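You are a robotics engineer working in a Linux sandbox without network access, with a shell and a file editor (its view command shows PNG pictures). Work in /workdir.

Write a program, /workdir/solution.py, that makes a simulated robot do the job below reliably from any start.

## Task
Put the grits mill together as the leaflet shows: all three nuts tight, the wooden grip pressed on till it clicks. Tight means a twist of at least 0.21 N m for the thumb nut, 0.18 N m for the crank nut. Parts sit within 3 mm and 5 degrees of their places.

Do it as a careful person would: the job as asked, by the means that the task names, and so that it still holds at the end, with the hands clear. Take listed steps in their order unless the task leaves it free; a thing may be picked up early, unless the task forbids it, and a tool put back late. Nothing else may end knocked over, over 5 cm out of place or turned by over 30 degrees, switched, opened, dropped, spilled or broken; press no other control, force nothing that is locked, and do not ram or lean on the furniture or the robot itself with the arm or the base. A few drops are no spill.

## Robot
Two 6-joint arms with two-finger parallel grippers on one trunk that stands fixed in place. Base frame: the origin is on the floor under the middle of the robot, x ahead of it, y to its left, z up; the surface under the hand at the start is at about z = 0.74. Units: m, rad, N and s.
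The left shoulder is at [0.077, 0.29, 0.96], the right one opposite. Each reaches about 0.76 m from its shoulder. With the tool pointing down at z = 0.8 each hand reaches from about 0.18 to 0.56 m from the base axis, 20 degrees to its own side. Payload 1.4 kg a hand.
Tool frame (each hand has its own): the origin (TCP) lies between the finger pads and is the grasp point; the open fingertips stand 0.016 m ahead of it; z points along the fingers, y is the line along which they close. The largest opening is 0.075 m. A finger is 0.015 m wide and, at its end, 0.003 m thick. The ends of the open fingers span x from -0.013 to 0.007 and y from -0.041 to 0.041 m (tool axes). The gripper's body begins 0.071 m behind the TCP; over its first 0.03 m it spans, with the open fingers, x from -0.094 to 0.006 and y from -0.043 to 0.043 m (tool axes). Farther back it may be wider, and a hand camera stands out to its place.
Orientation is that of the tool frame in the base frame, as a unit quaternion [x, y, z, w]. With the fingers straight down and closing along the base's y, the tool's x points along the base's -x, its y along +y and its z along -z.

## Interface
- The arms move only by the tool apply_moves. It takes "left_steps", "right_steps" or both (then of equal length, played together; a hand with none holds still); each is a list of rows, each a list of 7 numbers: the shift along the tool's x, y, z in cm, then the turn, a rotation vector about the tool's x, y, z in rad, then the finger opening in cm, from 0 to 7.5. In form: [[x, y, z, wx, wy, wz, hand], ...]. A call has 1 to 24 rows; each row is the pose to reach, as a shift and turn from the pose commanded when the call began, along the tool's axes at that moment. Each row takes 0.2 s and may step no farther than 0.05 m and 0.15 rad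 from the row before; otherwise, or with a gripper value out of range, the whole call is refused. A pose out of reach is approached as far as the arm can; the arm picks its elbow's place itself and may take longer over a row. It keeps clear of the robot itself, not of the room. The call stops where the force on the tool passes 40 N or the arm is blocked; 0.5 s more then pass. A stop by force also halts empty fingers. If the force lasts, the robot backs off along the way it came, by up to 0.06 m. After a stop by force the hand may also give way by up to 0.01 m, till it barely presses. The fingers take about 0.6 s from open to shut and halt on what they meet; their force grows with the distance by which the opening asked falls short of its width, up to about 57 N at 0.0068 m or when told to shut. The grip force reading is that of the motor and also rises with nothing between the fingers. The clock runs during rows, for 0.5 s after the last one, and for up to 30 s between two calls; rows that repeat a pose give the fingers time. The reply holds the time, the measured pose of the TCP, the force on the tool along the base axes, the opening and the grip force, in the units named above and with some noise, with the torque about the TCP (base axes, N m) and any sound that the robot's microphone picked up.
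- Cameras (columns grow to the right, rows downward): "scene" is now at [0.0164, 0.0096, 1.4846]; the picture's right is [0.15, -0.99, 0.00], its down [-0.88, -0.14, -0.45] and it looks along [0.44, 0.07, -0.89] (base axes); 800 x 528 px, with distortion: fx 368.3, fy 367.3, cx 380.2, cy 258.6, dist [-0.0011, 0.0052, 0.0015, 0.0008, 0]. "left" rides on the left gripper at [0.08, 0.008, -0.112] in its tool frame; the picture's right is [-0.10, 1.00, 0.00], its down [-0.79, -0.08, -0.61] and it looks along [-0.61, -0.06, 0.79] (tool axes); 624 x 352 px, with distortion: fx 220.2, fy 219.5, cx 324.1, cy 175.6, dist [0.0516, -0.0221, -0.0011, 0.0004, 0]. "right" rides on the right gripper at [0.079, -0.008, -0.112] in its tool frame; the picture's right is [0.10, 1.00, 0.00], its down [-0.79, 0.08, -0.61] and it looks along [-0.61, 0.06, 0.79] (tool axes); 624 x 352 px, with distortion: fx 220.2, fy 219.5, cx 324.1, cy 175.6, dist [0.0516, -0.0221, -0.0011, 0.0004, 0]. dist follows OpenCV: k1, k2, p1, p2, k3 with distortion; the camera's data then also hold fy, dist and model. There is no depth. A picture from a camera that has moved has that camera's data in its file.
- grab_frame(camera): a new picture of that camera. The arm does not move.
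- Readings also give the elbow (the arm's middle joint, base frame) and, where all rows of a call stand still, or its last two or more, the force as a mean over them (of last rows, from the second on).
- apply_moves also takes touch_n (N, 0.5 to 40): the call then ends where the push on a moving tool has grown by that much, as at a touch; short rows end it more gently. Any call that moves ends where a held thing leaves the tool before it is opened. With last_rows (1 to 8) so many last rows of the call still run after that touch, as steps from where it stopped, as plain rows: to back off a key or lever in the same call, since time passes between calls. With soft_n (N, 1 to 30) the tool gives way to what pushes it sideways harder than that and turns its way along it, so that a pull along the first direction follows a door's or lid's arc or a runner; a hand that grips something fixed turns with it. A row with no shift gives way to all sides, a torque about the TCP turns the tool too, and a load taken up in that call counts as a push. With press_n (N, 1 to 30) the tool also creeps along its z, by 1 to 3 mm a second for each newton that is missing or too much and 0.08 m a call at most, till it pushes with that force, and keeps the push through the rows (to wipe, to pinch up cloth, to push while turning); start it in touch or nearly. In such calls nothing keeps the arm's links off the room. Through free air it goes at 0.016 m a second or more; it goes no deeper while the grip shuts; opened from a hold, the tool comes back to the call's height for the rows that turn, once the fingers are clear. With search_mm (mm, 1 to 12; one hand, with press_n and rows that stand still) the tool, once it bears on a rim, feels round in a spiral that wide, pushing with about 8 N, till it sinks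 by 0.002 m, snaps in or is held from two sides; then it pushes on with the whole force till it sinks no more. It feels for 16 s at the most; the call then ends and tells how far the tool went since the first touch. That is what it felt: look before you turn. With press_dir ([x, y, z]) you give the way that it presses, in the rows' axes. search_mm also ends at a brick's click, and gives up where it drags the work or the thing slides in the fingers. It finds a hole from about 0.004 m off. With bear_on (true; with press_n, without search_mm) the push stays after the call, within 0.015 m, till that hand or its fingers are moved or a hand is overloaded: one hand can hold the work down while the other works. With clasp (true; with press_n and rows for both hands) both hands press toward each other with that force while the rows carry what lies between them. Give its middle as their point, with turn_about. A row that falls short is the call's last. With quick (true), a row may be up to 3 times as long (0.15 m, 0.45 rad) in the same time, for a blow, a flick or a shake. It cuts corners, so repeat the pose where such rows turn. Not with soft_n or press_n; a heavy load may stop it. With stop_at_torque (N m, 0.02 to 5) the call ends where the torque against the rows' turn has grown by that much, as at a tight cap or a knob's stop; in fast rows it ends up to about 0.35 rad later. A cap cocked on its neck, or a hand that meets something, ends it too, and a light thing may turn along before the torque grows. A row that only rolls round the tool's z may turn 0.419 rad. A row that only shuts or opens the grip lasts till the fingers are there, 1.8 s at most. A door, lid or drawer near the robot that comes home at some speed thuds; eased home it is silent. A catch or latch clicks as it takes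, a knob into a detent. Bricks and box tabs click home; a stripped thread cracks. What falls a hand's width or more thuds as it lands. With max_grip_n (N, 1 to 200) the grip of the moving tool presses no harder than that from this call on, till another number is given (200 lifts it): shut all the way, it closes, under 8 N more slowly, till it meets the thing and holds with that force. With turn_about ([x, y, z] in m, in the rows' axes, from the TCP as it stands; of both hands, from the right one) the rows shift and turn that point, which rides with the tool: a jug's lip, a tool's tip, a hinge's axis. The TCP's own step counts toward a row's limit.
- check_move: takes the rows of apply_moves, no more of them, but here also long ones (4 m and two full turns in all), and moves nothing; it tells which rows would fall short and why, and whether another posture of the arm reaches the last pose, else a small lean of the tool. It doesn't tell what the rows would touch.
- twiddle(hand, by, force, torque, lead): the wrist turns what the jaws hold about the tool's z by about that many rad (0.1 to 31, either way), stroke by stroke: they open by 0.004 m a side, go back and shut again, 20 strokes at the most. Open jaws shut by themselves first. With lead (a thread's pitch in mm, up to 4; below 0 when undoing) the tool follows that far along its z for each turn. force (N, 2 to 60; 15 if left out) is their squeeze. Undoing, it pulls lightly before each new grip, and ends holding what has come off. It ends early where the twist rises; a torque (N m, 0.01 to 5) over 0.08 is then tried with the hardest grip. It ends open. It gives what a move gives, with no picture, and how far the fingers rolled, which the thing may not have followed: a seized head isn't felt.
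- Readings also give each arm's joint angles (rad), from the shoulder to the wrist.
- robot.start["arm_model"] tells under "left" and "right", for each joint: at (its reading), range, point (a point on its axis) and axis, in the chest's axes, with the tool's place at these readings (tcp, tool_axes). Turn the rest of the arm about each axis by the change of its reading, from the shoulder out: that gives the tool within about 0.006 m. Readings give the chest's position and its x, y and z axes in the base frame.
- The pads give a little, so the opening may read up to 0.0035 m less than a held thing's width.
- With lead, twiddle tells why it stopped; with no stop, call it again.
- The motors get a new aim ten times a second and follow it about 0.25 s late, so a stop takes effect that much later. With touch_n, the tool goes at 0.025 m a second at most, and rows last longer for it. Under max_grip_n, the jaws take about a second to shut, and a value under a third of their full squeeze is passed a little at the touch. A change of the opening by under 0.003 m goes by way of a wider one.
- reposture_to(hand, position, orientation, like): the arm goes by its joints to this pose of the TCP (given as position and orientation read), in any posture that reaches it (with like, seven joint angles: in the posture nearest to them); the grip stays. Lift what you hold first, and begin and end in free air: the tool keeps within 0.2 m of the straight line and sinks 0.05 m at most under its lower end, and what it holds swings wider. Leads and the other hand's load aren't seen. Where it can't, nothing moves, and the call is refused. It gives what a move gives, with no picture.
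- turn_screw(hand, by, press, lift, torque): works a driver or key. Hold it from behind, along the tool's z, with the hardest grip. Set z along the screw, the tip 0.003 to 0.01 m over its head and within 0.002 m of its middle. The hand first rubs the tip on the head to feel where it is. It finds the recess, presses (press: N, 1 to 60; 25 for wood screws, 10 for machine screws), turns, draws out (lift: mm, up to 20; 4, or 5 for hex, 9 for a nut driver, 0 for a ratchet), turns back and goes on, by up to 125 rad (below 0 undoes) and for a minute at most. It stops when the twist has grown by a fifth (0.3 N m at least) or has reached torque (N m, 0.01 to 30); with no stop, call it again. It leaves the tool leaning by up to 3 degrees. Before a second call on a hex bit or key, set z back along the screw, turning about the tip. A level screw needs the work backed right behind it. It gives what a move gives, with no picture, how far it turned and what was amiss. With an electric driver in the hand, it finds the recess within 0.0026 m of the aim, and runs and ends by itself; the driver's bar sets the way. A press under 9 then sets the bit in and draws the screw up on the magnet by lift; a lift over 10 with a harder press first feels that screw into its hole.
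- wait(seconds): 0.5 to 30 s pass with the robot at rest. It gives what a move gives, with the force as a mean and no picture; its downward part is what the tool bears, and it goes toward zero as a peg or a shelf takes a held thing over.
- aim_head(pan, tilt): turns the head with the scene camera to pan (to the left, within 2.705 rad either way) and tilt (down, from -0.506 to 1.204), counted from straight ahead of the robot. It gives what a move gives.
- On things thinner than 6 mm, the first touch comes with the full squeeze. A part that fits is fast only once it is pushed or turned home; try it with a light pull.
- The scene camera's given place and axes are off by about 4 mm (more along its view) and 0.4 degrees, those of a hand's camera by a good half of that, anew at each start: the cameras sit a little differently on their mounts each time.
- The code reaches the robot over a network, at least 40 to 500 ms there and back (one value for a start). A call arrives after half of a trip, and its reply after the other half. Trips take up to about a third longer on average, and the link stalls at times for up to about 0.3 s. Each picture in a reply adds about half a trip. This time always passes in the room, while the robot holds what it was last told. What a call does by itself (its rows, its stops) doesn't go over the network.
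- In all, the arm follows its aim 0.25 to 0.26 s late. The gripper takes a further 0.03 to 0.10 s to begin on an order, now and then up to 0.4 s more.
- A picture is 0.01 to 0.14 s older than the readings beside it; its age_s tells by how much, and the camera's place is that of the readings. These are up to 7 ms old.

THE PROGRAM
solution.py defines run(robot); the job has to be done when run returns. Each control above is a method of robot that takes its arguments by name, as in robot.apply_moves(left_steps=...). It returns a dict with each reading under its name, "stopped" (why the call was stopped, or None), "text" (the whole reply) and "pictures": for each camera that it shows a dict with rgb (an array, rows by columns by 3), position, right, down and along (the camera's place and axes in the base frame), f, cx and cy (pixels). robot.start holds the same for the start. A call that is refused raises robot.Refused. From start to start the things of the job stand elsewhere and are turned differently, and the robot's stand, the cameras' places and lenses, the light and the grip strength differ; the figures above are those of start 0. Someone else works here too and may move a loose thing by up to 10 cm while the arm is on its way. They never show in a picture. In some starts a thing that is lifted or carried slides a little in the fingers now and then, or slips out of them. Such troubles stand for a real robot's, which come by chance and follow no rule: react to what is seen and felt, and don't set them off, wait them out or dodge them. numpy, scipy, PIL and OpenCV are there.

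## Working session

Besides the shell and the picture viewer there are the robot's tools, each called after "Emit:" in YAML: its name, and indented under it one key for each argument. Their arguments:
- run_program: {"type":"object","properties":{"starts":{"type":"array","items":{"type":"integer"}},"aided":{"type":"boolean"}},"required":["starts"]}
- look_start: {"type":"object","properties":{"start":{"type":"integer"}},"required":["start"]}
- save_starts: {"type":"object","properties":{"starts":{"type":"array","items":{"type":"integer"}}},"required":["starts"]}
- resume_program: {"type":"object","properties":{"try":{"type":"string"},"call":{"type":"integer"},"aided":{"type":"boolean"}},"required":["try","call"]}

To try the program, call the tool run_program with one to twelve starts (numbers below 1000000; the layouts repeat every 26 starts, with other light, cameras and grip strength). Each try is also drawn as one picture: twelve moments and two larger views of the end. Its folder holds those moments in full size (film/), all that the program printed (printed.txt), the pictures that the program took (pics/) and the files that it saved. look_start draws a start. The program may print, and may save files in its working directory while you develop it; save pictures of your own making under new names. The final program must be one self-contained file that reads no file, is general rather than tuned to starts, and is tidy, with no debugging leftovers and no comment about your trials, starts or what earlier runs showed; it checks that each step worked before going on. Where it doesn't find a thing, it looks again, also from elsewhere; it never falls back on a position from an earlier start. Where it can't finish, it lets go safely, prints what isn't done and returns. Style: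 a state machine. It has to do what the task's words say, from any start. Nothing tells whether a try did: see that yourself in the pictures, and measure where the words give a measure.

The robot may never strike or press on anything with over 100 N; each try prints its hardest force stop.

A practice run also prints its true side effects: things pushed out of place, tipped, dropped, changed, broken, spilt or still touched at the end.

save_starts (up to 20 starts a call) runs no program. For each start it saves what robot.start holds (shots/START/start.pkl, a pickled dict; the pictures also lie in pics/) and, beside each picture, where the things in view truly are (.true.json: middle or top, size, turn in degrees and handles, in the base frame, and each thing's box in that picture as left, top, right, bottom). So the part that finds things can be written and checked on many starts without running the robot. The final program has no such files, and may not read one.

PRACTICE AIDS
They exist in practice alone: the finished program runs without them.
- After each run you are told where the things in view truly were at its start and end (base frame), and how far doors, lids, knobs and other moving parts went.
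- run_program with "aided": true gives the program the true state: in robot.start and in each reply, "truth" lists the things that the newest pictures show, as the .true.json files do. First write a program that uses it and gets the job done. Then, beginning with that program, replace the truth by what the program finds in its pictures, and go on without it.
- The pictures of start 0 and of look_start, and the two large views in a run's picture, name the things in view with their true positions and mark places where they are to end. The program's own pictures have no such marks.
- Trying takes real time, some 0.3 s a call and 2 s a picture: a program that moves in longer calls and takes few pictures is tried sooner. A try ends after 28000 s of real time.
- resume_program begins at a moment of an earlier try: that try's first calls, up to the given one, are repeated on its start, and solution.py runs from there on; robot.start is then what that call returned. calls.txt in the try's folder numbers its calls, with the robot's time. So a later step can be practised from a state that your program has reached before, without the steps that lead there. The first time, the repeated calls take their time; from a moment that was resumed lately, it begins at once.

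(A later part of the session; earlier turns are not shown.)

Emit:
run_program:
  starts: [141,146,138,139,136,137,149,148,140,143,151,153]
  aided: true

```text
start 141: the program ran to its end; ended at 2086 s after 868 calls; force stops 0; side effects: mill lock is still touched; picture: runs/020_start141/film.png
truly, at the start (base frame, m): grits mill base middle [0.399, 0.052, 0.789], turned -85.0 degrees; meal pan middle [0.507, 0.36, 0.761], turned -68.0 degrees; bed stone middle [0.359, 0.47, 0.765], turned -9.0 degrees; mill spindle middle [0.449, 0.249, 0.821], turned -92.0 degrees; runner stone middle [0.224, 0.245, 0.769], turned -41.0 degrees; stone case middle [0.442, -0.305, 0.779], turned -85.0 degrees; hopper middle [0.23, -0.001, 0.767], turned 117.0 degrees; mill crank middle [0.374, -0.123, 0.763], turned -60.0 degrees; thumb nut middle [0.203, 0.131, 0.747], turned 108.0 degrees; thumb nut middle [0.521, -0.112, 0.747], turned 160.0 degrees; crank nut middle [0.168, -0.373, 0.748], turned -90.0 degrees; crank grip middle [0.228, -0.287, 0.77], turned -113.0 degrees; white board middle [0.381, 0.331, 0.76], turned -92.0 degrees; white board middle [0.345, -0.255, 0.745], turned -90.0 degrees; leaflet middle [0.684, 0.037, 0.873], turned -97.0 degrees
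truly, at the end (base frame, m): grits mill base middle [0.398, 0.052, 0.789], turned -85.0 degrees; meal pan middle [0.399, 0.052, 0.765], turned -136.0 degrees; mill spindle middle [0.393, 0.031, 0.9], turned 18.0 degrees; runner stone middle [0.4, 0.053, 0.813], turned -29.0 degrees; stone case middle [0.398, 0.052, 0.809], turned -85.0 degrees; hopper middle [0.214, 0.004, 0.771], turned 41.0 degrees; mill crank middle [0.444, 0.059, 0.949], turned 17.0 degrees; thumb nut middle [0.405, -0.026, 0.835], turned 88.0 degrees; thumb nut middle [0.392, 0.13, 0.835], turned 158.0 degrees; crank nut middle [0.41, 0.051, 0.974], turned 6.0 degrees; crank grip middle [0.228, -0.287, 0.77], turned -113.0 degrees; leaflet middle [0.684, 0.037, 0.873], turned -97.0 degrees; white board middle [0.382, 0.331, 0.76], turned -92.0 degrees; white board middle [0.345, -0.255, 0.745], turned -90.0 degrees
t2086 crank nut: the right arm stopped: out of reach | crank nut: the right arm stopped: out of reach | crank nut: the right arm stopped: out of reach | crank nut: the right arm stopped: out of reach | crank nut: the right arm stopped: stopped in row 21 (right hand): the  | crank nut: it does not go on | crank nut: the base is not where it was | debug stop

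start 146: the program ran to its end; ended at 2292 s after 1098 calls; force stops 0; side effects: none; picture: runs/020_start146/film.png
truly, at the start (base frame, m): grits mill base middle [0.494, -0.062, 0.789], turned 57.0 degrees; meal pan middle [0.488, 0.349, 0.761], turned 21.0 degrees; bed stone middle [0.313, 0.383, 0.767], turned 74.0 degrees; mill spindle middle [0.45, 0.173, 0.821], turned -97.0 degrees; runner stone middle [0.232, 0.043, 0.759], turned 57.0 degrees; stone case middle [0.507, -0.448, 0.779], turned 57.0 degrees; hopper middle [0.29, -0.154, 0.767], turned 45.0 degrees; mill crank middle [0.251, -0.364, 0.764], turned 129.0 degrees; thumb nut middle [0.372, -0.495, 0.747], turned 42.0 degrees; thumb nut middle [0.293, -0.502, 0.747], turned -157.0 degrees; crank nut middle [0.199, -0.466, 0.748], turned 7.0 degrees; crank grip middle [0.368, -0.349, 0.77], turned -47.0 degrees; white board middle [0.395, -0.355, 0.745], turned -90.0 degrees; white board middle [0.39, 0.261, 0.76], turned -97.0 degrees
truly, at the end (base frame, m): grits mill base middle [0.411, -0.067, 0.789], turned 55.0 degrees; meal pan middle [0.411, -0.067, 0.765], turned -91.0 degrees; mill spindle middle [0.411, -0.065, 0.832], turned 35.0 degrees; runner stone middle [0.411, -0.066, 0.813], turned 94.0 degrees; stone case middle [0.411, -0.067, 0.809], turned 55.0 degrees; hopper middle [0.411, -0.067, 0.853], turned 39.0 degrees; mill crank middle [0.408, -0.022, 0.898], turned 93.0 degrees; thumb nut middle [0.366, -0.131, 0.835], turned -179.0 degrees; thumb nut middle [0.456, -0.003, 0.835], turned -83.0 degrees; crank nut middle [0.411, -0.063, 0.904], turned 75.0 degrees; crank grip middle [0.406, 0.022, 0.912], turned 1.0 degrees; white board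 middle [0.395, -0.355, 0.745], turned -90.0 degrees; white board middle [0.39, 0.261, 0.76], turned -97.0 degrees
t2292 base: the right arm stopped: stopped in row 8 (right hand): the arm wa | runner stone: the left arm stopped: stopped in row 7 (left hand): the  | crank nut: it does not go on | The mill is together.

start 138: the program ran to its end; ended at 1968 s after 821 calls; force stops 0; side effects: none; picture: runs/020_start138/film.png
truly, at the start (base frame, m): grits mill base middle [0.6, 0.067, 0.789], turned -69.0 degrees; meal pan middle [0.637, 0.446, 0.76], turned -141.0 degrees; bed stone middle [0.448, 0.429, 0.767], turned 145.0 degrees; mill spindle middle [0.546, 0.287, 0.821], turned -96.0 degrees; runner stone middle [0.389, 0.29, 0.769], turned 119.0 degrees; stone case middle [0.68, -0.305, 0.775], turned 13.0 degrees; hopper middle [0.4, 0.049, 0.767], turned 11.0 degrees; mill crank middle [0.384, -0.205, 0.764], turned -7.0 degrees; thumb nut middle [0.519, -0.19, 0.757], turned 54.0 degrees; thumb nut middle [0.338, -0.341, 0.752], turned -40.0 degrees; crank nut middle [0.517, -0.119, 0.758], turned 68.0 degrees; crank grip middle [0.368, -0.049, 0.76], turned -94.0 degrees; white board middle [0.484, 0.374, 0.76], turned -96.0 degrees; white board middle [0.509, -0.238, 0.745], turned -98.0 degrees
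truly, at the end (base frame, m): grits mill base middle [0.401, 0.07, 0.789], turned -67.0 degrees; meal pan middle [0.401, 0.07, 0.765], turned 170.0 degrees; mill spindle middle [0.402, 0.069, 0.832], turned 88.0 degrees; runner stone middle [0.402, 0.069, 0.813], turned -31.0 degrees; stone case middle [0.401, 0.071, 0.809], turned 113.0 degrees; hopper middle [0.401, 0.071, 0.853], turned 28.0 degrees; mill crank middle [0.405, 0.026, 0.898], turned -87.0 degrees; thumb nut middle [0.431, -0.002, 0.835], turned 85.0 degrees; thumb nut middle [0.371, 0.142, 0.835], turned 83.0 degrees; crank nut middle [0.403, 0.067, 0.904], turned -41.0 degrees; crank grip middle [0.407, -0.018, 0.913], turned -93.0 degrees; white board middle [0.484, 0.374, 0.76], turned -96.0 degrees
t1968 base: the left arm stopped: out of reach | The mill is together.

start 139: the program ran to its end; ended at 2279 s after 1024 calls; force stops 0; side effects: none; picture: runs/020_start139/film.png
truly, at the start (base frame, m): grits mill base middle [0.574, 0.024, 0.789], turned -117.0 degrees; meal pan middle [0.561, 0.426, 0.761], turned -82.0 degrees; bed stone middle [0.383, 0.403, 0.767], turned -173.0 degrees; mill spindle middle [0.571, 0.263, 0.821], turned -86.0 degrees; runner stone middle [0.465, 0.24, 0.769], turned -145.0 degrees; stone case middle [0.62, -0.239, 0.779], turned -115.0 degrees; hopper middle [0.369, 0.081, 0.767], turned -164.0 degrees; mill crank middle [0.494, -0.41, 0.76], turned 138.0 degrees; thumb nut middle [0.464, -0.269, 0.757], turned 24.0 degrees; thumb nut middle [0.403, -0.274, 0.757], turned -95.0 degrees; crank nut middle [0.404, -0.068, 0.748], turned -7.0 degrees; crank grip middle [0.413, -0.397, 0.76], turned -128.0 degrees; white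 board middle [0.496, 0.339, 0.76], turned -86.0 degrees; white board middle [0.495, -0.255, 0.745], turned -90.0 degrees
truly, at the end (base frame, m): grits mill base middle [0.405, 0.07, 0.789], turned -117.0 degrees; meal pan middle [0.405, 0.07, 0.765], turned -156.0 degrees; mill spindle middle [0.405, 0.068, 0.832], turned -82.0 degrees; runner stone middle [0.405, 0.068, 0.813], turned -143.0 degrees; stone case middle [0.404, 0.07, 0.809], turned -117.0 degrees; hopper middle [0.404, 0.07, 0.853], turned -160.0 degrees; mill crank middle [0.375, 0.038, 0.898], turned -136.0 degrees; thumb nut middle [0.369, 0.0, 0.835], turned 84.0 degrees; thumb nut middle [0.44, 0.139, 0.835], turned -64.0 degrees; crank nut middle [0.405, 0.066, 0.904], turned 14.0 degrees; crank grip middle [0.343, 0.007, 0.914], turned -69.0 degrees
t2278 base: the right arm stopped: stopped in row 8 (right hand): the arm wa | case: the base is not where it was | case: the base is not where it was | case: the right arm stopped: stopped in row 5 (right hand): the held t | crank: the right arm stopped: stopped in row 14 (right hand): the held | The mill is together.

start 136: the program ran to its end; ended at 1837 s after 760 calls; force stops 0; side effects: none; picture: runs/020_start136/film.png
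truly, at the start (base frame, m): grits mill base middle [0.398, 0.07, 0.789], turned -130.0 degrees; meal pan middle [0.532, 0.441, 0.76], turned -60.0 degrees; bed stone middle [0.292, 0.496, 0.767], turned -173.0 degrees; mill spindle middle [0.444, 0.298, 0.821], turned -90.0 degrees; runner stone middle [0.292, 0.317, 0.769], turned -90.0 degrees; stone case middle [0.447, -0.201, 0.779], turned 85.0 degrees; hopper middle [0.21, -0.098, 0.767], turned -103.0 degrees; mill crank middle [0.275, -0.44, 0.754], turned 122.0 degrees; thumb nut middle [0.342, -0.089, 0.747], turned 11.0 degrees; thumb nut middle [0.297, -0.261, 0.757], turned 177.0 degrees; crank nut middle [0.273, -0.361, 0.758], turned 163.0 degrees; crank grip middle [0.406, -0.402, 0.752], turned 176.0 degrees; white board middle [0.345, -0.255, 0.745], turned -90.0 degrees; white board middle [0.375, 0.378, 0.76], turned -90.0 degrees; leaflet middle [0.718, 0.071, 0.873], turned -79.0 degrees
truly, at the end (base frame, m): grits mill base middle [0.398, 0.07, 0.789], turned -130.0 degrees; meal pan middle [0.399, 0.07, 0.765], turned -68.0 degrees; mill spindle middle [0.397, 0.068, 0.832], turned -112.0 degrees; runner stone middle [0.398, 0.069, 0.813], turned -171.0 degrees; stone case middle [0.399, 0.07, 0.809], turned 50.0 degrees; hopper middle [0.399, 0.071, 0.853], turned -52.0 degrees; mill crank middle [0.384, 0.027, 0.898], turned -107.0 degrees; thumb nut middle [0.348, 0.011, 0.835], turned 29.0 degrees; thumb nut middle [0.448, 0.13, 0.835], turned -164.0 degrees; crank nut middle [0.396, 0.066, 0.904], turned -66.0 degrees; crank grip middle [0.371, -0.015, 0.912], turned -94.0 degrees; white board middle [0.375, 0.378, 0.76], turned -90.0 degrees; white board middle [0.345,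 -0.255, 0.745], turned -90.0 degrees
t1837 The mill is together.

start 137: the program ran to its end; ended at 1863 s after 946 calls; force stops 0; side effects: mill lock is still touched; picture: runs/020_start137/film.png
truly, at the start (base frame, m): grits mill base middle [0.537, 0.069, 0.789], turned -29.0 degrees; meal pan middle [0.612, 0.434, 0.761], turned 23.0 degrees; bed stone middle [0.334, 0.483, 0.765], turned -115.0 degrees; mill spindle middle [0.544, 0.301, 0.821], turned -97.0 degrees; runner stone middle [0.321, 0.318, 0.769], turned -123.0 degrees; stone case middle [0.612, -0.256, 0.777], turned -17.0 degrees; hopper middle [0.317, -0.233, 0.777], turned 72.0 degrees; mill crank middle [0.38, -0.381, 0.754], turned 70.0 degrees; thumb nut middle [0.359, -0.137, 0.757], turned 16.0 degrees; thumb nut middle [0.263, -0.075, 0.747], turned -34.0 degrees; crank nut middle [0.384, 0.049, 0.748], turned 4.0 degrees; crank grip middle [0.296, -0.379, 0.76], turned -62.0 degrees; white board middle [0.445, -0.205, 0.745], turned -90.0 degrees; white board middle [0.484, 0.389, 0.76], turned -97.0 degrees
truly, at the end (base frame, m): grits mill base middle [0.357, 0.049, 0.789], turned -39.0 degrees; meal pan middle [0.357, 0.048, 0.765], turned -59.0 degrees; mill spindle middle [0.387, 0.102, 0.843], turned -52.0 degrees; runner stone middle [0.357, 0.05, 0.813], turned -112.0 degrees; stone case middle [0.358, 0.049, 0.809], turned -39.0 degrees; hopper middle [0.405, 0.148, 0.767], turned -116.0 degrees; mill crank middle [0.419, 0.07, 0.904], turned -52.0 degrees; thumb nut middle [0.297, 0.098, 0.835], turned 6.0 degrees; thumb nut middle [0.418, -0.001, 0.835], turned -90.0 degrees; crank nut middle [0.394, 0.103, 0.921], turned -67.0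 degrees; crank grip middle [0.296, -0.379, 0.76], turned -62.0 degrees; white board middle [0.445, -0.205, 0.745], turned -90.0 degrees; white board middle [0.488, 0.416, 0.76], turned -93.0 degrees; leaflet middle [0.814, 0.069, 0.873], turned -100.0 degrees
t1863 crank nut: it does not go on | crank nut: it does not go on | crank nut: the base is not where it was | crank nut: the base is not where it was | crank nut: the base is not where it was | crank nut: the base is not where it was | crank nut: the base is not where it was | debug stop

start 149: the program ran to its end; ended at 1856 s after 849 calls; force stops 0; side effects: none; picture: runs/020_start149/film.png
truly, at the start (base frame, m): grits mill base middle [0.536, 0.018, 0.789], turned -17.0 degrees; meal pan middle [0.491, 0.412, 0.761], turned -72.0 degrees; bed stone middle [0.296, 0.454, 0.764], turned -86.0 degrees; mill spindle middle [0.503, 0.239, 0.821], turned -86.0 degrees; runner stone middle [0.385, 0.234, 0.769], turned 145.0 degrees; stone case middle [0.574, -0.338, 0.779], turned 78.0 degrees; hopper middle [0.413, -0.207, 0.777], turned -2.0 degrees; mill crank middle [0.454, -0.467, 0.76], turned 65.0 degrees; thumb nut middle [0.547, -0.153, 0.747], turned 80.0 degrees; thumb nut middle [0.316, -0.117, 0.747], turned 7.0 degrees; crank nut middle [0.257, -0.391, 0.748], turned 175.0 degrees; crank grip middle [0.267, -0.175, 0.76], turned -149.0 degrees; white board middle [0.428, 0.315, 0.76], turned -86.0 degrees; white board middle [0.457, -0.315, 0.745], turned -88.0 degrees
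truly, at the end (base frame, m): grits mill base middle [0.392, 0.068, 0.789], turned -16.0 degrees; meal pan middle [0.393, 0.069, 0.765], turned -131.0 degrees; bed stone middle [0.393, 0.068, 0.791], turned 163.0 degrees; mill spindle middle [0.394, 0.067, 0.832], turned -88.0 degrees; runner stone middle [0.393, 0.068, 0.813], turned 151.0 degrees; stone case middle [0.393, 0.069, 0.809], turned 164.0 degrees; hopper middle [0.393, 0.069, 0.853], turned 23.0 degrees; mill crank middle [0.4, 0.025, 0.898], turned -83.0 degrees; thumb nut middle [0.317, 0.09, 0.835], turned 118.0 degrees; thumb nut middle [0.467, 0.047, 0.835], turned -30.0 degrees; crank nut middle [0.395, 0.066, 0.904], turned -12.0 degrees; crank grip middle [0.406, -0.018, 0.913], turned -128.0 degrees; white board middle [0.428, 0.315, 0.76], turned -86.0 degrees; white board middle [0.457, -0.315, 0.745], turned -88.0 degrees
t1856 The mill is together.

start 148: the program ran to its end; ended at 2055 s after 999 calls; force stops 0; side effects: none; picture: runs/020_start148/film.png
truly, at the start (base frame, m): grits mill base middle [0.505, 0.046, 0.789], turned 155.0 degrees; meal pan middle [0.537, 0.447, 0.759], turned -39.0 degrees; bed stone middle [0.359, 0.425, 0.767], turned 161.0 degrees; mill spindle middle [0.521, 0.223, 0.821], turned -96.0 degrees; runner stone middle [0.325, 0.234, 0.769], turned -73.0 degrees; stone case middle [0.575, -0.309, 0.779], turned 90.0 degrees; hopper middle [0.3, 0.08, 0.767], turned 74.0 degrees; mill crank middle [0.408, -0.355, 0.764], turned 89.0 degrees; thumb nut middle [0.268, -0.284, 0.747], turned -38.0 degrees; thumb nut middle [0.426, -0.122, 0.752], turned -18.0 degrees; crank nut middle [0.507, -0.179, 0.758], turned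 73.0 degrees; crank grip middle [0.356, -0.098, 0.76], turned 4.0 degrees; white board middle [0.459, 0.309, 0.76], turned -96.0 degrees; white board middle [0.445, -0.255, 0.745], turned -90.0 degrees
truly, at the end (base frame, m): grits mill base middle [0.384, 0.062, 0.789], turned 157.0 degrees; meal pan middle [0.383, 0.062, 0.765], turned -95.0 degrees; mill spindle middle [0.383, 0.061, 0.832], turned 158.0 degrees; runner stone middle [0.384, 0.061, 0.813], turned -141.0 degrees; stone case middle [0.383, 0.063, 0.809], turned 157.0 degrees; hopper middle [0.383, 0.063, 0.853], turned 86.0 degrees; mill crank middle [0.351, 0.032, 0.898], turned -140.0 degrees; thumb nut middle [0.456, 0.032, 0.835], turned 47.0 degrees; thumb nut middle [0.312, 0.092, 0.835], turned -51.0 degrees; crank nut middle [0.383, 0.059, 0.904], turned 45.0 degrees; crank grip middle [0.318, 0.004, 0.913], turned 14.0 degrees; white board middle [0.445, -0.255, 0.745], turned -90.0 degrees; white board middle [0.46, 0.309, 0.76], turned -96.0 degrees
t2055 bed stone: it does not sit in its place | The mill is together.

start 140: the program ran to its end; ended at 1046 s after 429 calls; force stops 0; side effects: mill board r is still touched; picture: runs/020_start140/film.png
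truly, at the start (base frame, m): grits mill base middle [0.38, 0.108, 0.789], turned 139.0 degrees; meal pan middle [0.597, 0.451, 0.76], turned -10.0 degrees; bed stone middle [0.378, 0.607, 0.762], turned -45.0 degrees; mill spindle middle [0.482, 0.336, 0.821], turned -102.0 degrees; runner stone middle [0.388, 0.468, 0.769], turned -104.0 degrees; stone case middle [0.496, -0.238, 0.779], turned -79.0 degrees; hopper middle [0.32, -0.389, 0.767], turned -14.0 degrees; mill crank middle [0.3, -0.175, 0.764], turned -93.0 degrees; thumb nut middle [0.334, -0.049, 0.747], turned -165.0 degrees; thumb nut middle [0.234, -0.163, 0.749], turned 36.0 degrees; crank nut middle [0.213, 0.031, 0.748], turned -23.0 degrees; crank grip middle [0.343, -0.202, 0.77], turned -167.0 degrees; white board middle [0.395, -0.205, 0.745], turned -90.0 degrees; white board middle [0.431, 0.429, 0.76], turned -102.0 degrees
truly, at the end (base frame, m): grits mill base middle [0.38, 0.108, 0.789], turned 139.0 degrees; meal pan middle [0.38, 0.108, 0.765], turned 8.0 degrees; mill spindle middle [0.38, 0.108, 0.832], turned -145.0 degrees; stone case middle [0.379, 0.109, 0.809], turned -41.0 degrees; hopper middle [0.32, -0.389, 0.767], turned -14.0 degrees; mill crank middle [0.3, -0.175, 0.764], turned -93.0 degrees; thumb nut middle [0.234, -0.163, 0.749], turned 36.0 degrees; crank nut middle [0.213, 0.031, 0.748], turned -23.0 degrees; crank grip middle [0.343, -0.202, 0.77], turned -167.0 degrees; white board middle [0.395, -0.205, 0.745], turned -90.0 degrees
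t1046 thumb nut 1: the left arm stopped: stopped in row 7 (left hand): the h | thumb nut 2: the left arm stopped: out of reach | thumb nut 2: the left arm stopped: out of reach | thumb nut 2: the left arm stopped: out of reach | thumb nut 2: the left arm stopped: out of reach | thumb nut 2: the left arm stopped: out of reach | thumb nut 2: the left arm stopped: out of reach | debug stop

start 143: the program ran to its end; ended at 1592 s after 774 calls; force stops 0; side effects: none; picture: runs/020_start143/film.png
truly, at the start (base frame, m): grits mill base middle [0.445, 0.14, 0.789], turned 2.0 degrees; meal pan middle [0.603, 0.597, 0.761], turned 43.0 degrees; bed stone middle [0.352, 0.439, 0.764], turned -76.0 degrees; mill spindle middle [0.596, 0.407, 0.821], turned -82.0 degrees; runner stone middle [0.508, 0.338, 0.767], turned 9.0 degrees; stone case middle [0.59, -0.085, 0.779], turned 82.0 degrees; hopper middle [0.393, -0.029, 0.777], turned 61.0 degrees; mill crank middle [0.369, -0.259, 0.764], turned 110.0 degrees; thumb nut middle [0.327, 0.272, 0.747], turned -11.0 degrees; thumb nut middle [0.606, -0.216, 0.757], turned 111.0 degrees; crank nut middle [0.524, -0.234, 0.758], turned -8.0 degrees; crank grip middle [0.357, -0.172, 0.77], turned 12.0 degrees; white board middle [0.494, -0.15, 0.745], turned -91.0 degrees; white board middle [0.515, 0.477, 0.76], turned -82.0 degrees
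truly, at the end (base frame, m): grits mill base middle [0.399, 0.077, 0.789], turned 1.0 degrees; meal pan middle [0.399, 0.077, 0.765], turned -30.0 degrees; bed stone middle [0.399, 0.076, 0.791], turned -118.0 degrees; mill spindle middle [0.399, 0.075, 0.832], turned -100.0 degrees; runner stone middle [0.399, 0.076, 0.813], turned 19.0 degrees; stone case middle [0.399, 0.077, 0.809], turned -178.0 degrees; hopper middle [0.399, 0.076, 0.853], turned 75.0 degrees; mill crank middle [0.397, 0.033, 0.898], turned -94.0 degrees; thumb nut middle [0.477, 0.079, 0.835], turned -97.0 degrees; thumb nut middle [0.321, 0.075, 0.835], turned 122.0 degrees; crank nut middle [0.4, 0.073, 0.904], turned 60.0 degrees; crank grip middle [0.394, -0.011, 0.913], turned 35.0 degrees
t1592 The mill is together.

start 151: the program ran to its end; ended at 1937 s after 858 calls; force stops 3, the hardest at 42 N; side effects: mill lock is still touched; picture: runs/020_start151/film.png
truly, at the start (base frame, m): grits mill base middle [0.385, 0.001, 0.789], turned -180.0 degrees; meal pan middle [0.513, 0.375, 0.761], turned -27.0 degrees; bed stone middle [0.233, 0.377, 0.767], turned -43.0 degrees; mill spindle middle [0.459, 0.22, 0.821], turned -86.0 degrees; runner stone middle [0.229, 0.232, 0.768], turned -59.0 degrees; stone case middle [0.376, -0.232, 0.779], turned -8.0 degrees; hopper middle [0.552, -0.025, 0.767], turned -170.0 degrees; mill crank middle [0.388, -0.454, 0.757], turned -7.0 degrees; thumb nut middle [0.223, -0.319, 0.747], turned -4.0 degrees; thumb nut middle [0.573, -0.116, 0.747], turned 130.0 degrees; crank nut middle [0.229, -0.117, 0.748], turned 82.0 degrees; crank grip middle [0.554, -0.174, 0.76], turned 149.0 degrees; white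 board middle [0.383, 0.295, 0.76], turned -86.0 degrees; white board middle [0.411, -0.309, 0.745], turned -92.0 degrees
truly, at the end (base frame, m): grits mill base middle [0.364, 0.019, 0.789], turned 179.0 degrees; meal pan middle [0.364, 0.019, 0.765], turned -53.0 degrees; mill spindle middle [0.377, 0.035, 0.882], turned -49.0 degrees; runner stone middle [0.366, 0.022, 0.816], turned -61.0 degrees; stone case middle [0.364, 0.02, 0.809], turned -1.0 degrees; hopper middle [0.365, 0.02, 0.853], turned -147.0 degrees; mill crank middle [0.361, 0.079, 0.941], turned 133.0 degrees; thumb nut middle [0.286, 0.021, 0.835], turned -174.0 degrees; thumb nut middle [0.442, 0.017, 0.835], turned 173.0 degrees; crank nut middle [0.391, 0.051, 0.958], turned 114.0 degrees; crank grip middle [0.554, -0.174, 0.76], turned 149.0 degrees; white board middle [0.383, 0.295, 0.76], turned -86.0 degrees; white board middle [0.411, -0.309, 0.745], turned -92.0 degrees; leaflet middle [0.772, 0.013, 0.873], turned -97.0 degrees
t1937 pan: the left arm stopped: stopped in row 11 (left hand): the held thi | pan: the fingers do not have it | crank nut: the fingers met something | crank nut: it does not go on | crank nut: the left arm stopped: stopped in row 19 (left hand): the fo | crank nut: the left arm stopped: stopped in row 10 (left hand): the fo | crank nut: the left arm stopped: stopped in row 10 (left hand): the fo | debug stop

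start 153: the program ran to its end; ended at 2931 s after 1461 calls; force stops 0; side effects: mill lock is still touched; picture: runs/020_start153/film.png
truly, at the start (base frame, m): grits mill base middle [0.448, 0.137, 0.789], turned -155.0 degrees; meal pan middle [0.482, 0.555, 0.761], turned 74.0 degrees; bed stone middle [0.309, 0.545, 0.765], turned 81.0 degrees; runner stone middle [0.342, 0.387, 0.769], turned 70.0 degrees; stone case middle [0.583, -0.278, 0.779], turned -67.0 degrees; hopper middle [0.448, -0.092, 0.777], turned 152.0 degrees; mill crank middle [0.341, -0.356, 0.754], turned -172.0 degrees; thumb nut middle [0.271, -0.265, 0.747], turned 17.0 degrees; thumb nut middle [0.629, -0.143, 0.747], turned 114.0 degrees; crank nut middle [0.555, -0.063, 0.748], turned 114.0 degrees; crank grip middle [0.354, -0.256, 0.77], turned 13.0 degrees; white board middle [0.426, 0.425, 0.76], turned -81.0 degrees; white board middle [0.445, -0.205, 0.745], turned -90.0 degrees
truly, at the end (base frame, m): grits mill base middle [0.371, 0.081, 0.789], turned -153.0 degrees; meal pan middle [0.372, 0.08, 0.765], turned 45.0 degrees; mill spindle middle [0.366, 0.081, 0.863], turned -136.0 degrees; runner stone middle [0.369, 0.082, 0.813], turned 67.0 degrees; stone case middle [0.371, 0.082, 0.809], turned 27.0 degrees; hopper middle [0.372, 0.082, 0.853], turned 176.0 degrees; mill crank middle [0.331, 0.053, 0.928], turned -138.0 degrees; thumb nut middle [0.302, 0.045, 0.835], turned 117.0 degrees; thumb nut middle [0.44, 0.116, 0.835], turned 145.0 degrees; crank nut middle [0.361, 0.08, 0.936], turned 122.0 degrees; crank grip middle [0.354, -0.256, 0.77], turned 13.0 degrees; white board middle [0.445, -0.205, 0.745], turned -90.0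 degrees; white board middle [0.426, 0.425, 0.76], turned -81.0 degrees
t2931 crank nut: the crank nut is not where it was | crank nut: it does not sit in its place | crank nut: it does not go on | crank nut: it jams on its way down | crank nut: it does not go on | crank nut: it does not go on | crank nut: it does not go on | debug stop
```

```bash
cd /workdir/runs; for d in 020_start*/; do echo "== $d"; awk '/^#/{s=$0; on=($0~/INSERT crank nut/)} on&&/land|passed/{print substr($0,1,110)}' $d/out.txt | head -4; done
```

```text
== 020_start136/
  land 0.163 [0. 0.] est[ -2.4  -0.4 161.6] true[ -1.4   0.1 162. ] tilt 1/1 yaw 79/-43
  passed False est[ -2.8  -0.8 167. ] true[ -2.1   0.9 168. ] tilt 1/1 yaw 78/-43
  land 0.163 [1.5 0. ] est[ -2.3   0.  161.3] true[ -1.4   0.1 162. ] tilt 1/0 yaw 79/-43
  passed False est[ -2.9  -0.2 167.9] true[ -2.1   0.9 168. ] tilt 0/1 yaw 78/-44
== 020_start137/
  land 0.163 [0. 0.] est[  0.5   3.6 161.4] true[ -0.    4.5 162. ] tilt 2/2 yaw -13/22
  passed False est[  1.5   3.8 167.5] true[  1.8   3.1 168. ] tilt 1/1 yaw -13/22
  land 0.163 [1.5 0. ] est[  0.    2.6 161.6] true[  0.4   3.6 162. ] tilt 2/1 yaw -13/22
  passed False est[ -1.2   1.3 168.9] true[ -1.8   1.3 169. ] tilt 1/1 yaw -13/22
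== 020_start138/
  land 0.163 [0. 0.] est[  1.7  -0.2 161.4] true[  1.8  -0.8 163. ] tilt 3/3 yaw 81/134
  passed True est[ -2.7  -2.7 163.9] true[ -1.2  -2.8 165. ] tilt 1/1 yaw 41/94
== 020_start139/
  land 0.163 [0. 0.] est[ -1.   -0.7 161.5] true[ -0.5   0.9 162. ] tilt 1/0 yaw 77/26
  passed False est[ -2.6  -1.  169.2] true[ -2.3   2.2 169. ] tilt 1/1 yaw 77/25
  land 0.163 [1.5 0. ] est[  0.4   3.  161.5] true[ -0.9   1.8 162. ] tilt 2/1 yaw 77/25
  passed False est[ -1.4   1.4 169.2] true[ -1.4   2.7 170. ] tilt 1/1 yaw 77/25
== 020_start140/
== 020_start141/
  land 0.163 [0. 0.] est[  0.4  -1.  161.7] true[  0.   0. 162.] tilt 2/0 yaw -11/-56
  passed False est[  0.4   1.  166.5] true[  1.   -0.1 167. ] tilt 1/0 yaw -11/-56
  land 0.163 [1.5 0. ] est[  1.1  -0.2 160.7] true[  0.   0. 162.] tilt 1/0 yaw -12/-56
  passed False est[  1.   -1.4 166.1] true[ -0.2  -2.  167. ] tilt 1/1 yaw -11/-56
== 020_start143/
  land 0.163 [0. 0.] est[ -0.4  -1.5 161.6] true[  0.9  -3.  162. ] tilt 1/1 yaw 77/69
  passed False est[ -0.8  -1.3 170.1] true[ -0.1  -3.  170. ] tilt 1/1 yaw 76/69
  land 0.163 [1.5 0. ] est[  0.4  -0.5 162.5] true[ -0.  -2. 162.] tilt 1/1 yaw 77/69
  passed False est[ -0.7  -0.  170.9] true[ -0.  -2. 170.] tilt 1/1 yaw 77/70
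== 020_start146/
  land 0.163 [0. 0.] est[  0.4   1.1 162.6] true[ -1.4   0.2 162. ] tilt 1/1 yaw 70/-77
  passed False est[ -1.8   0.7 170.7] true[ -3.6  -0.1 170. ] tilt 1/1 yaw 70/-77
  land 0.163 [1.5 0. ] est[  0.3   1.3 162.4] true[ -2.2  -0.3 162. ] tilt 0/1 yaw 70/-77
  passed False est[ -0.1   1.3 166.9] true[ -1.4   0.2 166. ] tilt 1/0 yaw 70/-77
== 020_start148/
  land 0.163 [0. 0.] est[  1.7   1.1 160.9] true[  2.6  -1.1 162. ] tilt 2/1 yaw 80/139
  passed False est[  0.2   2.6 168.1] true[  1.8   0.8 169. ] tilt 1/1 yaw 80/139
  land 0.163 [1.5 0. ] est[  0.2   1.1 162.5] true[  1.3  -0.5 162. ] tilt 2/1 yaw 80/139
  passed False est[  1.5   1.9 169.2] true[  3.2   0.3 169. ] tilt 2/1 yaw 80/139
== 020_start149/
  land 0.163 [0. 0.] est[ -0.1   1.6 160.7] true[ -2.2   0.4 162. ] tilt 1/1 yaw 73/-22
  passed False est[ -0.5   2.7 169. ] true[ -2.5   1.4 171. ] tilt 1/1 yaw 73/-22
  land 0.163 [1.5 0. ] est[ -1.7   1.8 162.8] true[ -2.5   1.4 162. ] tilt 2/1 yaw 73/-22
  passed False est[ -0.3   3.1 167.2] true[ -0.8   2.9 166. ] tilt 1/1 yaw 73/-22
== 020_start151/
  land 0.163 [0. 0.] est[  3.   -1.7 162.2] true[  3.   -1.9 163. ] tilt 1/1 yaw -18/110
  passed False est[  0.8   0.9 169.3] true[  1.   1. 169.] tilt 1/0 yaw -18/110
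  land 0.163 [1.5 0. ] est[  1.9   1.1 161.8] true[  2.   0. 162.] tilt 2/1 yaw -18/110
  passed False est[ -0.1  -0.  165.8] true[  1.   1. 166.] tilt 1/0 yaw -18/110
== 020_start153/
  land 0.163 [0. 0.] est[ -2.3   1.4 162.9] true[ -0.9   0.5 162. ] tilt 2/1 yaw 85/169
  passed False est[ -2.7  -1.4 167.7] true[ -1.8  -1.3 167. ] tilt 1/1 yaw 85/169
  land 0.163 [1.5 0. ] est[ -2.8   0.1 161.7] true[ -1.3  -0.4 162. ] tilt 1/0 yaw 85/169
  passed False est[ -2.4   0.1 167.7] true[ -0.9   0.5 168. ] tilt 1/0 yaw 84/169
```

```bash
cd /workdir/runs; ls 019_start68; awk '/^#/{on=($0~/^#707/)} on{print substr($0,1,130)}' 019_start68/out.txt | head -24; for d in 020_start*/; do echo -n "$d "; awk '/^#/{n=$5 $6 $7; on=($0~/INSERT/)} on&&/passed/{c[n]=c[n] substr($2,1,1)} END{for(k in c) printf "%s:%s ",substr(k,1,2) substr(k,length(k)),c[k]; print ""}' $d/out.txt | cut -c1-200; done
```

```text
calls.txt
cks.pkl
film
film.png
log.pkl
out.txt
pics
printed.txt
solution.py
#707 t1495 cpu278 INSERT crank nut
  look 710 l crt86 est[ -0.4  -3.5 186.6] true[ -0.4  -2.8 185. ] tilt 2/1 yaw -21/-104
   mill est[ -0.4  -3.5 186.6] true[ -0.4  -2.8 185. ] tilt 2/1 yaw -21/-104
  lower 0.168 est[ -0.   -2.  170.1] true[ -1.6  -1.2 170. ] tilt 0/2 yaw -21/-104
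  look 713 l crt86 est[ -1.5  -1.9 170.3] true[ -1.6  -1.2 169. ] tilt 0/2 yaw -21/-104
   mill est[ -1.5  -1.9 170.3] true[ -1.6  -1.2 169. ] tilt 0/2 yaw -21/-104
  land 0.163 [0. 0.] est[ -3.1  -1.1 162.2] true[ -1.6  -1.2 162. ] tilt 1/1 yaw -22/-105
  look 719 l crt80 est[ -1.2  -2.5 163.5] true[ -1.6  -1.2 162. ] tilt 1/0 yaw -22/-105
   mill est[ -1.2  -2.5 163.5] true[ -1.6  -1.2 162. ] tilt 1/0 yaw -22/-105
  passed False est[ -1.2  -2.5 163.5] true[ -1.6  -1.2 162. ] tilt 1/0 yaw -22/-105
  look 721 l crt77 est[ -0.8  -2.4 163.5] true[ -0.8  -0.6 162. ] tilt 1/0 yaw -22/-104
   mill est[ -0.8  -2.4 163.5] true[ -0.8  -0.6 162. ] tilt 1/0 yaw -22/-104
  land 0.163 [1.5 0. ] est[ -3.   -1.3 160.9] true[ -1.6  -1.2 162. ] tilt 1/1 yaw -23/-105
  look 727 l crt80 est[ -1.4  -2.6 163.5] true[ -1.6  -1.2 162. ] tilt 1/0 yaw -23/-105
   mill est[ -1.4  -2.6 163.5] true[ -1.6  -1.2 162. ] tilt 1/0 yaw -23/-105
  passed False est[ -1.4  -2.6 163.5] true[ -1.6  -1.2 162. ] tilt 1/0 yaw -23/-105
  look 729 l crt77 est[ -0.9  -2.4 163.5] true[ -0.8  -0.6 162. ] tilt 1/0 yaw -22/-105
   mill est[ -0.9  -2.4 163.5] true[ -0.8  -0.6 162. ] tilt 1/0 yaw -22/-105
  land 0.163 [0.8 1.3] est[ -2.6  -1.4 161.8] true[ -2.2  -0.4 162. ] tilt 2/1 yaw -24/-106
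  look 735 l crt81 est[ -2.3  -2.8 163.6] true[ -2.2  -0.4 162. ] tilt 1/1 yaw -23/-106
   mill est[ -2.3  -2.8 163.6] true[ -2.2  -0.4 162. ] tilt 1/1 yaw -23/-106
  passed False est[ -2.3  -2.8 163.6] true[ -2.2  -0.4 162. ] tilt 1/1 yaw -23/-106
  look 737 l crt81 est[ -1.8  -2.2 163.5] true[ -2.2  -0.4 162. ] tilt 1/1 yaw -23/-106
   mill est[ -1.8  -2.2 163.5] true[ -2.2  -0.4 162. ] tilt 1/1 yaw -23/-106
020_start136/ pan:T spe:TT hor:T th1:T th2:FFFFT bee:FFFFT rue:TFFT crt:FFFT crk:TT cae:TT grp:T 
020_start137/ pan:T spe:TT hor:T th1:T th2:T bee:FFFFFT rue:TT crt:FFFFFFFFFFFFFFFFFFFFFFFFFFFFFF crk:TFFT cae:TT 
020_start138/ pan:T spe:TT hor:T th1:FT th2:T bee:FT rue:TT crt:T crk:TFFT cae:TFFFT grp:T 
020_start139/ pan:T spe:TT hor:T th1:T th2:T bee:FFFFFFT rue:TFFT crt:FFFFFFFT crk:TFFFT cae:FFFFFFFFFFTFFT grp:T 
020_start140/ pan:T spe:TT th1:T bee:FT rue:TT cae:TT 
020_start141/ pan:T spe:TT hor:T th1:FT th2:T bee:FFFFFFFFT rue:TT crt:FFFFFFFFFFFFFFF crk:TFFT cae:TT 
020_start143/ pan:T spe:TT hor:T th1:FFT th2:T bee:FFFT rue:TFT crt:FFFT crk:TT cae:TT grp:T 
020_start146/ pan:T spe:TT hor:T th1:T th2:T bee:FFT rue:TFFFFFFT crt:FFFFFFFFFFFFFFFFFFFFFFFFFFT crk:TFFT cae:TT grp:T 
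020_start148/ pan:T spe:TTT hor:T th1:FT th2:FT bee:FFFFFFFFFFTFFFFT rue:TT crt:FFFFFFFFFFFT crk:TFFT cae:TT grp:T 
020_start149/ pan:T spe:TT hor:T th1:FT th2:T bee:FFFFT rue:TFFT crt:FFFFFFFFFFFFFFT crk:TT cae:TFT grp:T 
020_start151/ pan:T spe:TT hor:T th1:T th2:T bee:FFFFFFFFFFFFFFFFT rue:TFT crt:FFFFFFFFFFFFFFF crk:TT cae:TT 
020_start153/ pan:T spe:TT hor:T th1:FFFT th2:T bee:FFFFT rue:TT crt:FFFFFFFFFFFFFTFFFFFFFFFFFFFFFTTFTFFFFFFFFFFFFFFFFFFFFFFFFFFFFFFFFFFFFTFFFFFFFFFFFFFFF crk:TFFFT cae:TT 
```

```bash
cd /workdir/runs; f=$(ls 019_start68/*.py 2>/dev/null | head -1); [ -n "$f" ] && awk '/def pass_gate/,/def land/' $f; for d in 020_start*/; do awk -v d=$d '/^#/{on=($0~/INSERT thumb/)} on&&/land|passed/{printf "%s", substr($0,1,90)} /^#.*LET_GO thumb/{print ""}' $d/out.txt | sed 's/  */ /g; s/ yaw [-0-9\/]*//g; s/land 0.097 \[0. 0.\]//' | cut -c1-170; done
```

```text
    def pass_gate(self, gate):
        """Set the part down on a tight spot, shifted or turned anew each time, till it sinks in."""
        world, arm, name = self.world, self.arm, self.name
        unshifted = KEY_STEPS * gate.keyed
        for attempt in range(unshifted + len(OFFSETS)):
            if world.height(name) < gate.height + HOVER / 2:
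                arm.slide(self.over_seat(gate.height + HOVER))
            if attempt and gate.keyed:
                turn = -KEY_STEP * (-1) ** ((attempt - 1) // KEY_STEPS)
                arm.slide(self.over_seat(gate.height + HOVER, turn))
            self.look_at_mill()
            off = world.off_seat(name)
            if tilt_of(off) > 0.03 or norm(off[:2, 3]) > 0.005:
                arm.slide(self.over_seat(gate.height + HOVER))
            pressed = self.land(gate, OFFSETS[max(attempt - unshifted, 0)])
            if world.height(name) > gate.height - SUNK:
                arm.turn(pressed, world.pose(name)[:3, 3],
                         (0.03 if name == "case" else 0.08) * np.array([1, 1, 0, -1, -1, 0]))
            if self.has_passed(gate):
                return
        raise Setback("it does not go on")

    def has_passed(self, gate):
        """Whether the part has sunk in. A nut sinks too little, so it must be seen to sit squarely."""
        world, name = self.world, self.name
        if self.part.tight:
            self.look_at_mill()
            return norm(world.off_seat(name)[:2, 3]) < 0.0015
        if gate.keyed and world.height(name) < gate.height - SUNK:
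            self.arm.slide(self.over_seat(gate.height - 2 * DIP), 0.004)
            return world.height(name) < gate.height - 2 * SUNK
        return world.height(name) < gate.height - SUNK

    def land(self, gate, offset):
  est[76.5 0.9 96.3] true[78.1 0.3 95.5] tilt 2/0 passed True est[77. 1.7 96.9] true[78.1 0.3 95.5] tilt 1/0
  est[-78.5 0.9 96.8] true[-76.4 2.4 96.5] tilt 1/0 passed False est[-78.3 0.5 102.5] true[-76.3 3.8 101.5] tilt 0/0 land 0.097 [1.5 0. ] est[-76.4 0.9 96.5] true[-74.4 1
  est[78.6 -0.2 96.5] true[77.8 -0.8 95.5] tilt 1/0 passed True est[77.1 0.3 96.6] true[77.8 -0.8 95.5] tilt 0/0
  est[-78.3 -0.5 95.1] true[-78.7 0.3 95.5] tilt 1/0 passed True est[-78.4 -0.4 95.6] true[-78.7 0.3 95.5] tilt 1/0
  est[76.3 0.1 98.4] true[77.2 -2.4 96.5] tilt 1/1 passed False est[ 79.7 -0.9 101.3] true[ 80.9 -3.9 100.5] tilt 0/1 land 0.097 [1.5 0. ] est[79.5 0.2 96.5] true[78. -0.
  est[-80.4 0.7 96.2] true[-78. 0.5 95.5] tilt 1/0 passed True est[-81.2 0.9 97.4] true[-78. 0.5 95.5] tilt 0/0
  est[74.6 0.9 94.3] true[76. 0.6 97.5] tilt 1/1 passed True est[76.8 -0.1 95.3] true[78.3 0.6 95.5] tilt 0/0
  est[-79.6 -0.1 95.4] true[-78.7 0.3 95.5] tilt 1/0 passed True est[-79.5 -0.8 96.9] true[-78.7 0.3 95.5] tilt 1/0
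  est[78.6 0.7 95.6] true[78.7 0.9 95.5] tilt 1/0 passed True est[78.2 0.5 96.5] true[78.7 0.9 95.5] tilt 1/0
  est[80.8 -2.1 97.1] true[80. -3. 97.5] tilt 1/2 passed False est[ 78.6 0. 102.4] true[ 79.4 1.1 102.5] tilt 0/1 land 0.097 [1.5 0. ] est[80.4 0.9 95.3] true[78.2 -0.8 9
  est[-77.5 0.3 95.8] true[-78.3 -0.2 95.5] tilt 1/0 passed True est[-77.3 -0.5 97.9] true[-78.3 -0.2 95.5] tilt 1/0
  est[77.9 -0.8 97.2] true[80. -2.8 97.5] tilt 1/2 passed False est[76.3 0.2 99.6] true[78. -0.7 98.5] tilt 0/2 land 0.097 [1.5 0. ] est[80.1 -0.9 97.2] true[82. -2.9 97.
  est[-79.7 1. 97.8] true[-78. 0.7 95.5] tilt 1/0 passed True est[-80.5 1.4 98. ] true[-78. 0.7 95.5] tilt 0/0
  est[77.8 1.1 96.1] true[78.2 -0.2 95.5] tilt 1/0 passed True est[78.4 0.2 97.2] true[78.2 -0.2 95.5] tilt 0/0
  est[-78.4 -0.4 96.6] true[-78.2 0.2 95.5] tilt 1/0 passed True est[-78.8 -1.8 97.3] true[-78.2 0.2 95.5] tilt 1/0
  est[77.2 0.9 97.4] true[81.2 0.8 97.5] tilt 1/2 passed False est[ 77.7 -0.2 102. ] true[ 82.3 -2. 101.5] tilt 1/2 land 0.097 [1.5 0. ] est[78.3 1.5 94.9] true[78. 0.5 9
  est[-78.1 -1. 96.4] true[-75.1 -4.7 97.5] tilt 0/1 passed False est[-78.9 0.3 102.2] true[-74.2 -4.3 101.5] tilt 0/1 land 0.097 [1.5 0. ] est[-76.4 -1.1 96.7] true[-76.
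  est[78.5 -0.3 98. ] true[75.6 -2.3 97.5] tilt 1/2 passed False est[79.3 1.5 98.3] true[78.2 -0.5 96.5] tilt 0/1 land 0.097 [1.5 0. ] est[79.9 1.6 95.5] true[78.2 -0.5 9
  est[-76. 1.5 95.5] true[-78.2 0.5 95.5] tilt 1/0 passed True est[-75.8 1.1 98. ] true[-78.2 0.5 95.5] tilt 0/0
  est[76.8 1.1 94.3] true[78. -0.6 95.5] tilt 1/0 passed True est[78.3 2.1 96.1] true[78. -0.6 95.5] tilt 1/0
  est[-80.2 0.3 93.3] true[-78. 0.6 95.5] tilt 2/0 passed True est[-80.7 0.9 93.9] true[-78. 0.6 95.5] tilt 1/0
  est[78.8 1.4 96. ] true[80.5 -0.6 97.5] tilt 1/0 passed False est[ 76.8 0.5 101.4] true[ 77.8 0.8 102.5] tilt 0/1 land 0.097 [1.5 0. ] est[78.8 -0.8 96.1] true[80.9 -2.
  est[-80. 0.3 94.2] true[-77.8 -0.8 95.5] tilt 2/0 passed True est[-78.3 -0.1 94.9] true[-77.8 -0.8 95.5] tilt 1/0
```

```bash
cd /workdir/runs; for d in 020_start{143,136,149,138}/; do echo == $d; awk '/^#/{on=($0~/STRAIGHTEN/); if(on)print; c=($0~/CHECK crank nut/)} c&&/look/{print "chk",substr($0,1,110)} on&&/nudge|hold|released|crank /{print substr($0,1,130)}' $d/out.txt | sed 's/  */ /g; s/ yaw [-0-9\/]*//g' | head -17; done
```

```text
== 020_start143/
chk look 610 r bae65 rue40 crt73 est[ 3. 0.1 161.4] true[ 1. -2. 162.] tilt 1/1
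chk look 692 l bae59 crt67 est[ 3.4 -0.7 155.2] true[ 2. -1. 156.] tilt 2/1
#724 t1504 cpu143 STRAIGHTEN spindle
 crank 0.72 est[ -0.4 -43.4 144.9] true[ -0.8 -44. 144. ] tilt 2/2
 hold crank nut 24.8 58.2 [-0.7 0.7 0.3 -2.2 5.3 -1.9] est[ 2.7 -3.4 156.6] true[ 1.9 -3. 156. ] tilt 2/2
 crank 0.79 est[ -0.7 -43. 145.4] true[ -0.8 -44. 145. ] tilt 2/2
 nudge [-2.1 2.6 0. ] est[ 2. -2.6 156.6] true[ 1.9 -3. 156. ] tilt 2/2
 crank 0.78 est[ -0.9 -43. 145.4] true[ -0.8 -44. 145. ] tilt 2/2
 nudge [-2.2 2.6 0. ] est[ 2.1 -2.7 156.6] true[ 1.9 -3. 156. ] tilt 2/2
 crank 0.78 est[ -1. -43.1 145.2] true[ -0.8 -44. 145. ] tilt 2/2
 nudge [-2.3 2.6 0. ] est[ 2.2 -2.6 156.5] true[ 1.9 -3. 156. ] tilt 2/2
 crank 0.77 est[ -1.1 -43. 145.2] true[ -0.8 -44. 145. ] tilt 2/2
 nudge [-2.3 2.5 0. ] est[ 2.2 -2.6 156.5] true[ 1.9 -3. 156. ] tilt 2/2
 released est[ 1.1 -1.2 20.6] true[-0. -2. 20.5] tilt 2/2
 crank 0.77 est[ -1.5 -43.5 144.8] true[ -1.8 -44. 144. ] tilt 2/2
#745 t1539 cpu147 STRAIGHTEN spindle
 crank 0.77 est[ -1.6 -43.7 144.6] true[ -1.8 -44. 144. ] tilt 2/2
== 020_start136/
chk look 603 r bae69 crt77 est[ -0.5 -0.1 161.3] true[ -2.2 -0.5 162. ] tilt 1/1
chk look 685 l bae74 crt59 est[ 0.2 -2.2 157.1] true[ 1.2 -2.9 156. ] tilt 1/1
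#717 t1746 cpu123 STRAIGHTEN spindle
 crank 0.85 est[-41.1 -19.8 143.8] true[-40. -19.2 144. ] tilt 3/3
 hold crank nut 24.8 59.4 [-0. -0.5 0.3 3.3 1.8 -0.7] est[ -4.5 -1.9 156.1] true[ -3.7 -1.8 156. ] tilt 2/2
 crank 0.89 est[-40.8 -19.7 143.9] true[-40. -19.2 144. ] tilt 3/3
 nudge [1.3 4.2 0. ] est[ -4. -1.7 156.2] true[ -3.7 -1.8 156. ] tilt 2/2
 crank 0.88 est[-40.9 -19.5 143.8] true[-40.7 -18.4 144. ] tilt 3/3
 nudge [1.2 4.3 0. ] est[ -4.1 -1.8 156.2] true[ -3.7 -1.8 156. ] tilt 2/2
 crank 0.88 est[-41.1 -19.3 143.8] true[-40.7 -18.4 144. ] tilt 3/3
 nudge [1.3 4.3 0. ] est[ -4.1 -1.8 156.2] true[ -3.7 -1.8 156. ] tilt 2/2
 crank 0.87 est[-41.2 -19.1 143.8] true[-40.7 -18.4 144. ] tilt 3/3
 nudge [1.4 4.3 0. ] est[ -4.2 -1.7 156.2] true[ -3.7 -1.8 156. ] tilt 2/2
 released est[-1.7 -1.2 20.5] true[-2.2 -0.5 20.5] tilt 2/2
 crank 0.85 est[-41.5 -19. 143.3] true[-40.7 -18.4 144. ] tilt 4/3
#738 t1790 cpu129 STRAIGHTEN spindle
 crank 0.85 est[-41.5 -19. 143.3] true[-40.7 -18.4 144. ] tilt 4/3
== 020_start149/
chk look 685 r bae69 crt66 rue25 bee18 est[ -1.4 -2.9 161.5] true[ -0.4 -2.2 162. ] tilt 1/1
chk look 772 l bae60 crt53 est[ -2.9 0.1 157.6] true[ -2.9 -0.8 156. ] tilt 1/1
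#803 t1763 cpu144 STRAIGHTEN spindle
 crank 0.79 est[-22. 38.7 144.9] true[-21.2 37.6 144. ] tilt 2/2
 hold crank nut 24.400000000000002 59.6 [-1.4 0.1 0.2 0.9 -3.1 -0.1] est[ -3.8 2.1 156.6] true[ -4.4 0.8 156. ] tilt 2/2 y
 crank 0.71 est[-21.9 37.9 145.4] true[-21.2 37.6 145. ] tilt 2/2
 nudge [-3.5 2.4 0. ] est[ -4. 1.3 156.7] true[ -4.4 0.8 156. ] tilt 2/2
 crank 0.76 est[-21.5 38. 145.3] true[-21.2 37.6 145. ] tilt 2/2
 nudge [-3.5 2.3 0. ] est[ -4.1 1.3 156.7] true[ -4.4 0.8 156. ] tilt 2/2
 crank 0.78 est[-21.3 37.9 145.4] true[-21.2 37.6 145. ] tilt 2/2
 nudge [-3.6 2.3 0. ] est[ -4.1 1.2 156.6] true[ -4.1 -0.1 156. ] tilt 2/2
 crank 0.75 est[-21. 37.9 145.6] true[-20.2 37.9 145. ] tilt 2/2
 nudge [-3.3 2.1 0. ] est[ -3.8 1.1 156.7] true[ -3.2 0.1 156. ] tilt 2/2
 released est[-1.9 0.6 20.8] true[-2.2 0.4 20.5] tilt 2/2
 crank 0.79 est[-20.9 39. 144.8] true[-20.2 37.9 144. ] tilt 3/2
#820 t1792 cpu152 STRAIGHTEN spindle
 crank 0.81 est[-20.8 38.9 145.1] true[-20.2 37.9 144. ] tilt 2/2
== 020_start138/
chk look 634 r rue36 crt67 bae78 est[ 0.7 -4.4 160.8] true[ 0.7 -3.5 162. ] tilt 2/1
chk look 739 l crt65 bae61 est[ -1.8 -1.9 157.1] true[ -2.1 -2.4 156. ] tilt 2/2
#771 t1862 cpu165 STRAIGHTEN spindle
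 crank 0.79 est[-43.4 11.3 144.4] true[-42.8 11.7 144. ] tilt 2/3
 hold crank nut 25.0 55.0 [ 0.4 0.1 -0.1 2.4 -0.6 -1.3] est[ -4.9 -0.5 155.9] true[ -3.9 -1.6 156. ] tilt 2/2
 crank 0.76 est[-43. 10.8 144.6] true[-42.3 10.4 144. ] tilt 2/2
 nudge [-3.1 3.5 0. ] est[ -4.4 -1.5 155.8] true[ -3.9 -1.6 156. ] tilt 2/2
 crank 0.78 est[-42.9 11.2 144.5] true[-41.9 11.3 144. ] tilt 2/2
 nudge [-3.2 3.5 0. ] est[ -4.5 -1.6 155.8] true[ -3.9 -1.6 156. ] tilt 2/2
 crank 0.77 est[-42.8 11.5 144.5] true[-41.9 11.3 144. ] tilt 2/2
 nudge [-3.1 3.4 0. ] est[ -4.4 -1.6 155.8] true[ -3.9 -1.6 156. ] tilt 2/2
 crank 0.78 est[-42.7 11.7 144.5] true[-41.9 11.3 144. ] tilt 2/2
 nudge [-3. 3.4 0. ] est[ -4.3 -1.5 155.8] true[ -3.9 -1.6 156. ] tilt 2/2
 released est[-1.9 -0.7 20.2] true[-1.3 -0.5 20.5] tilt 2/2
 crank 0.8 est[-43.1 12.7 144.3] true[-42.5 12.6 144. ] tilt 2/3
#792 t1904 cpu170 STRAIGHTEN spindle
 crank 0.77 est[-43.4 12.9 144. ] true[-42.5 12.6 144. ] tilt 3/3
```

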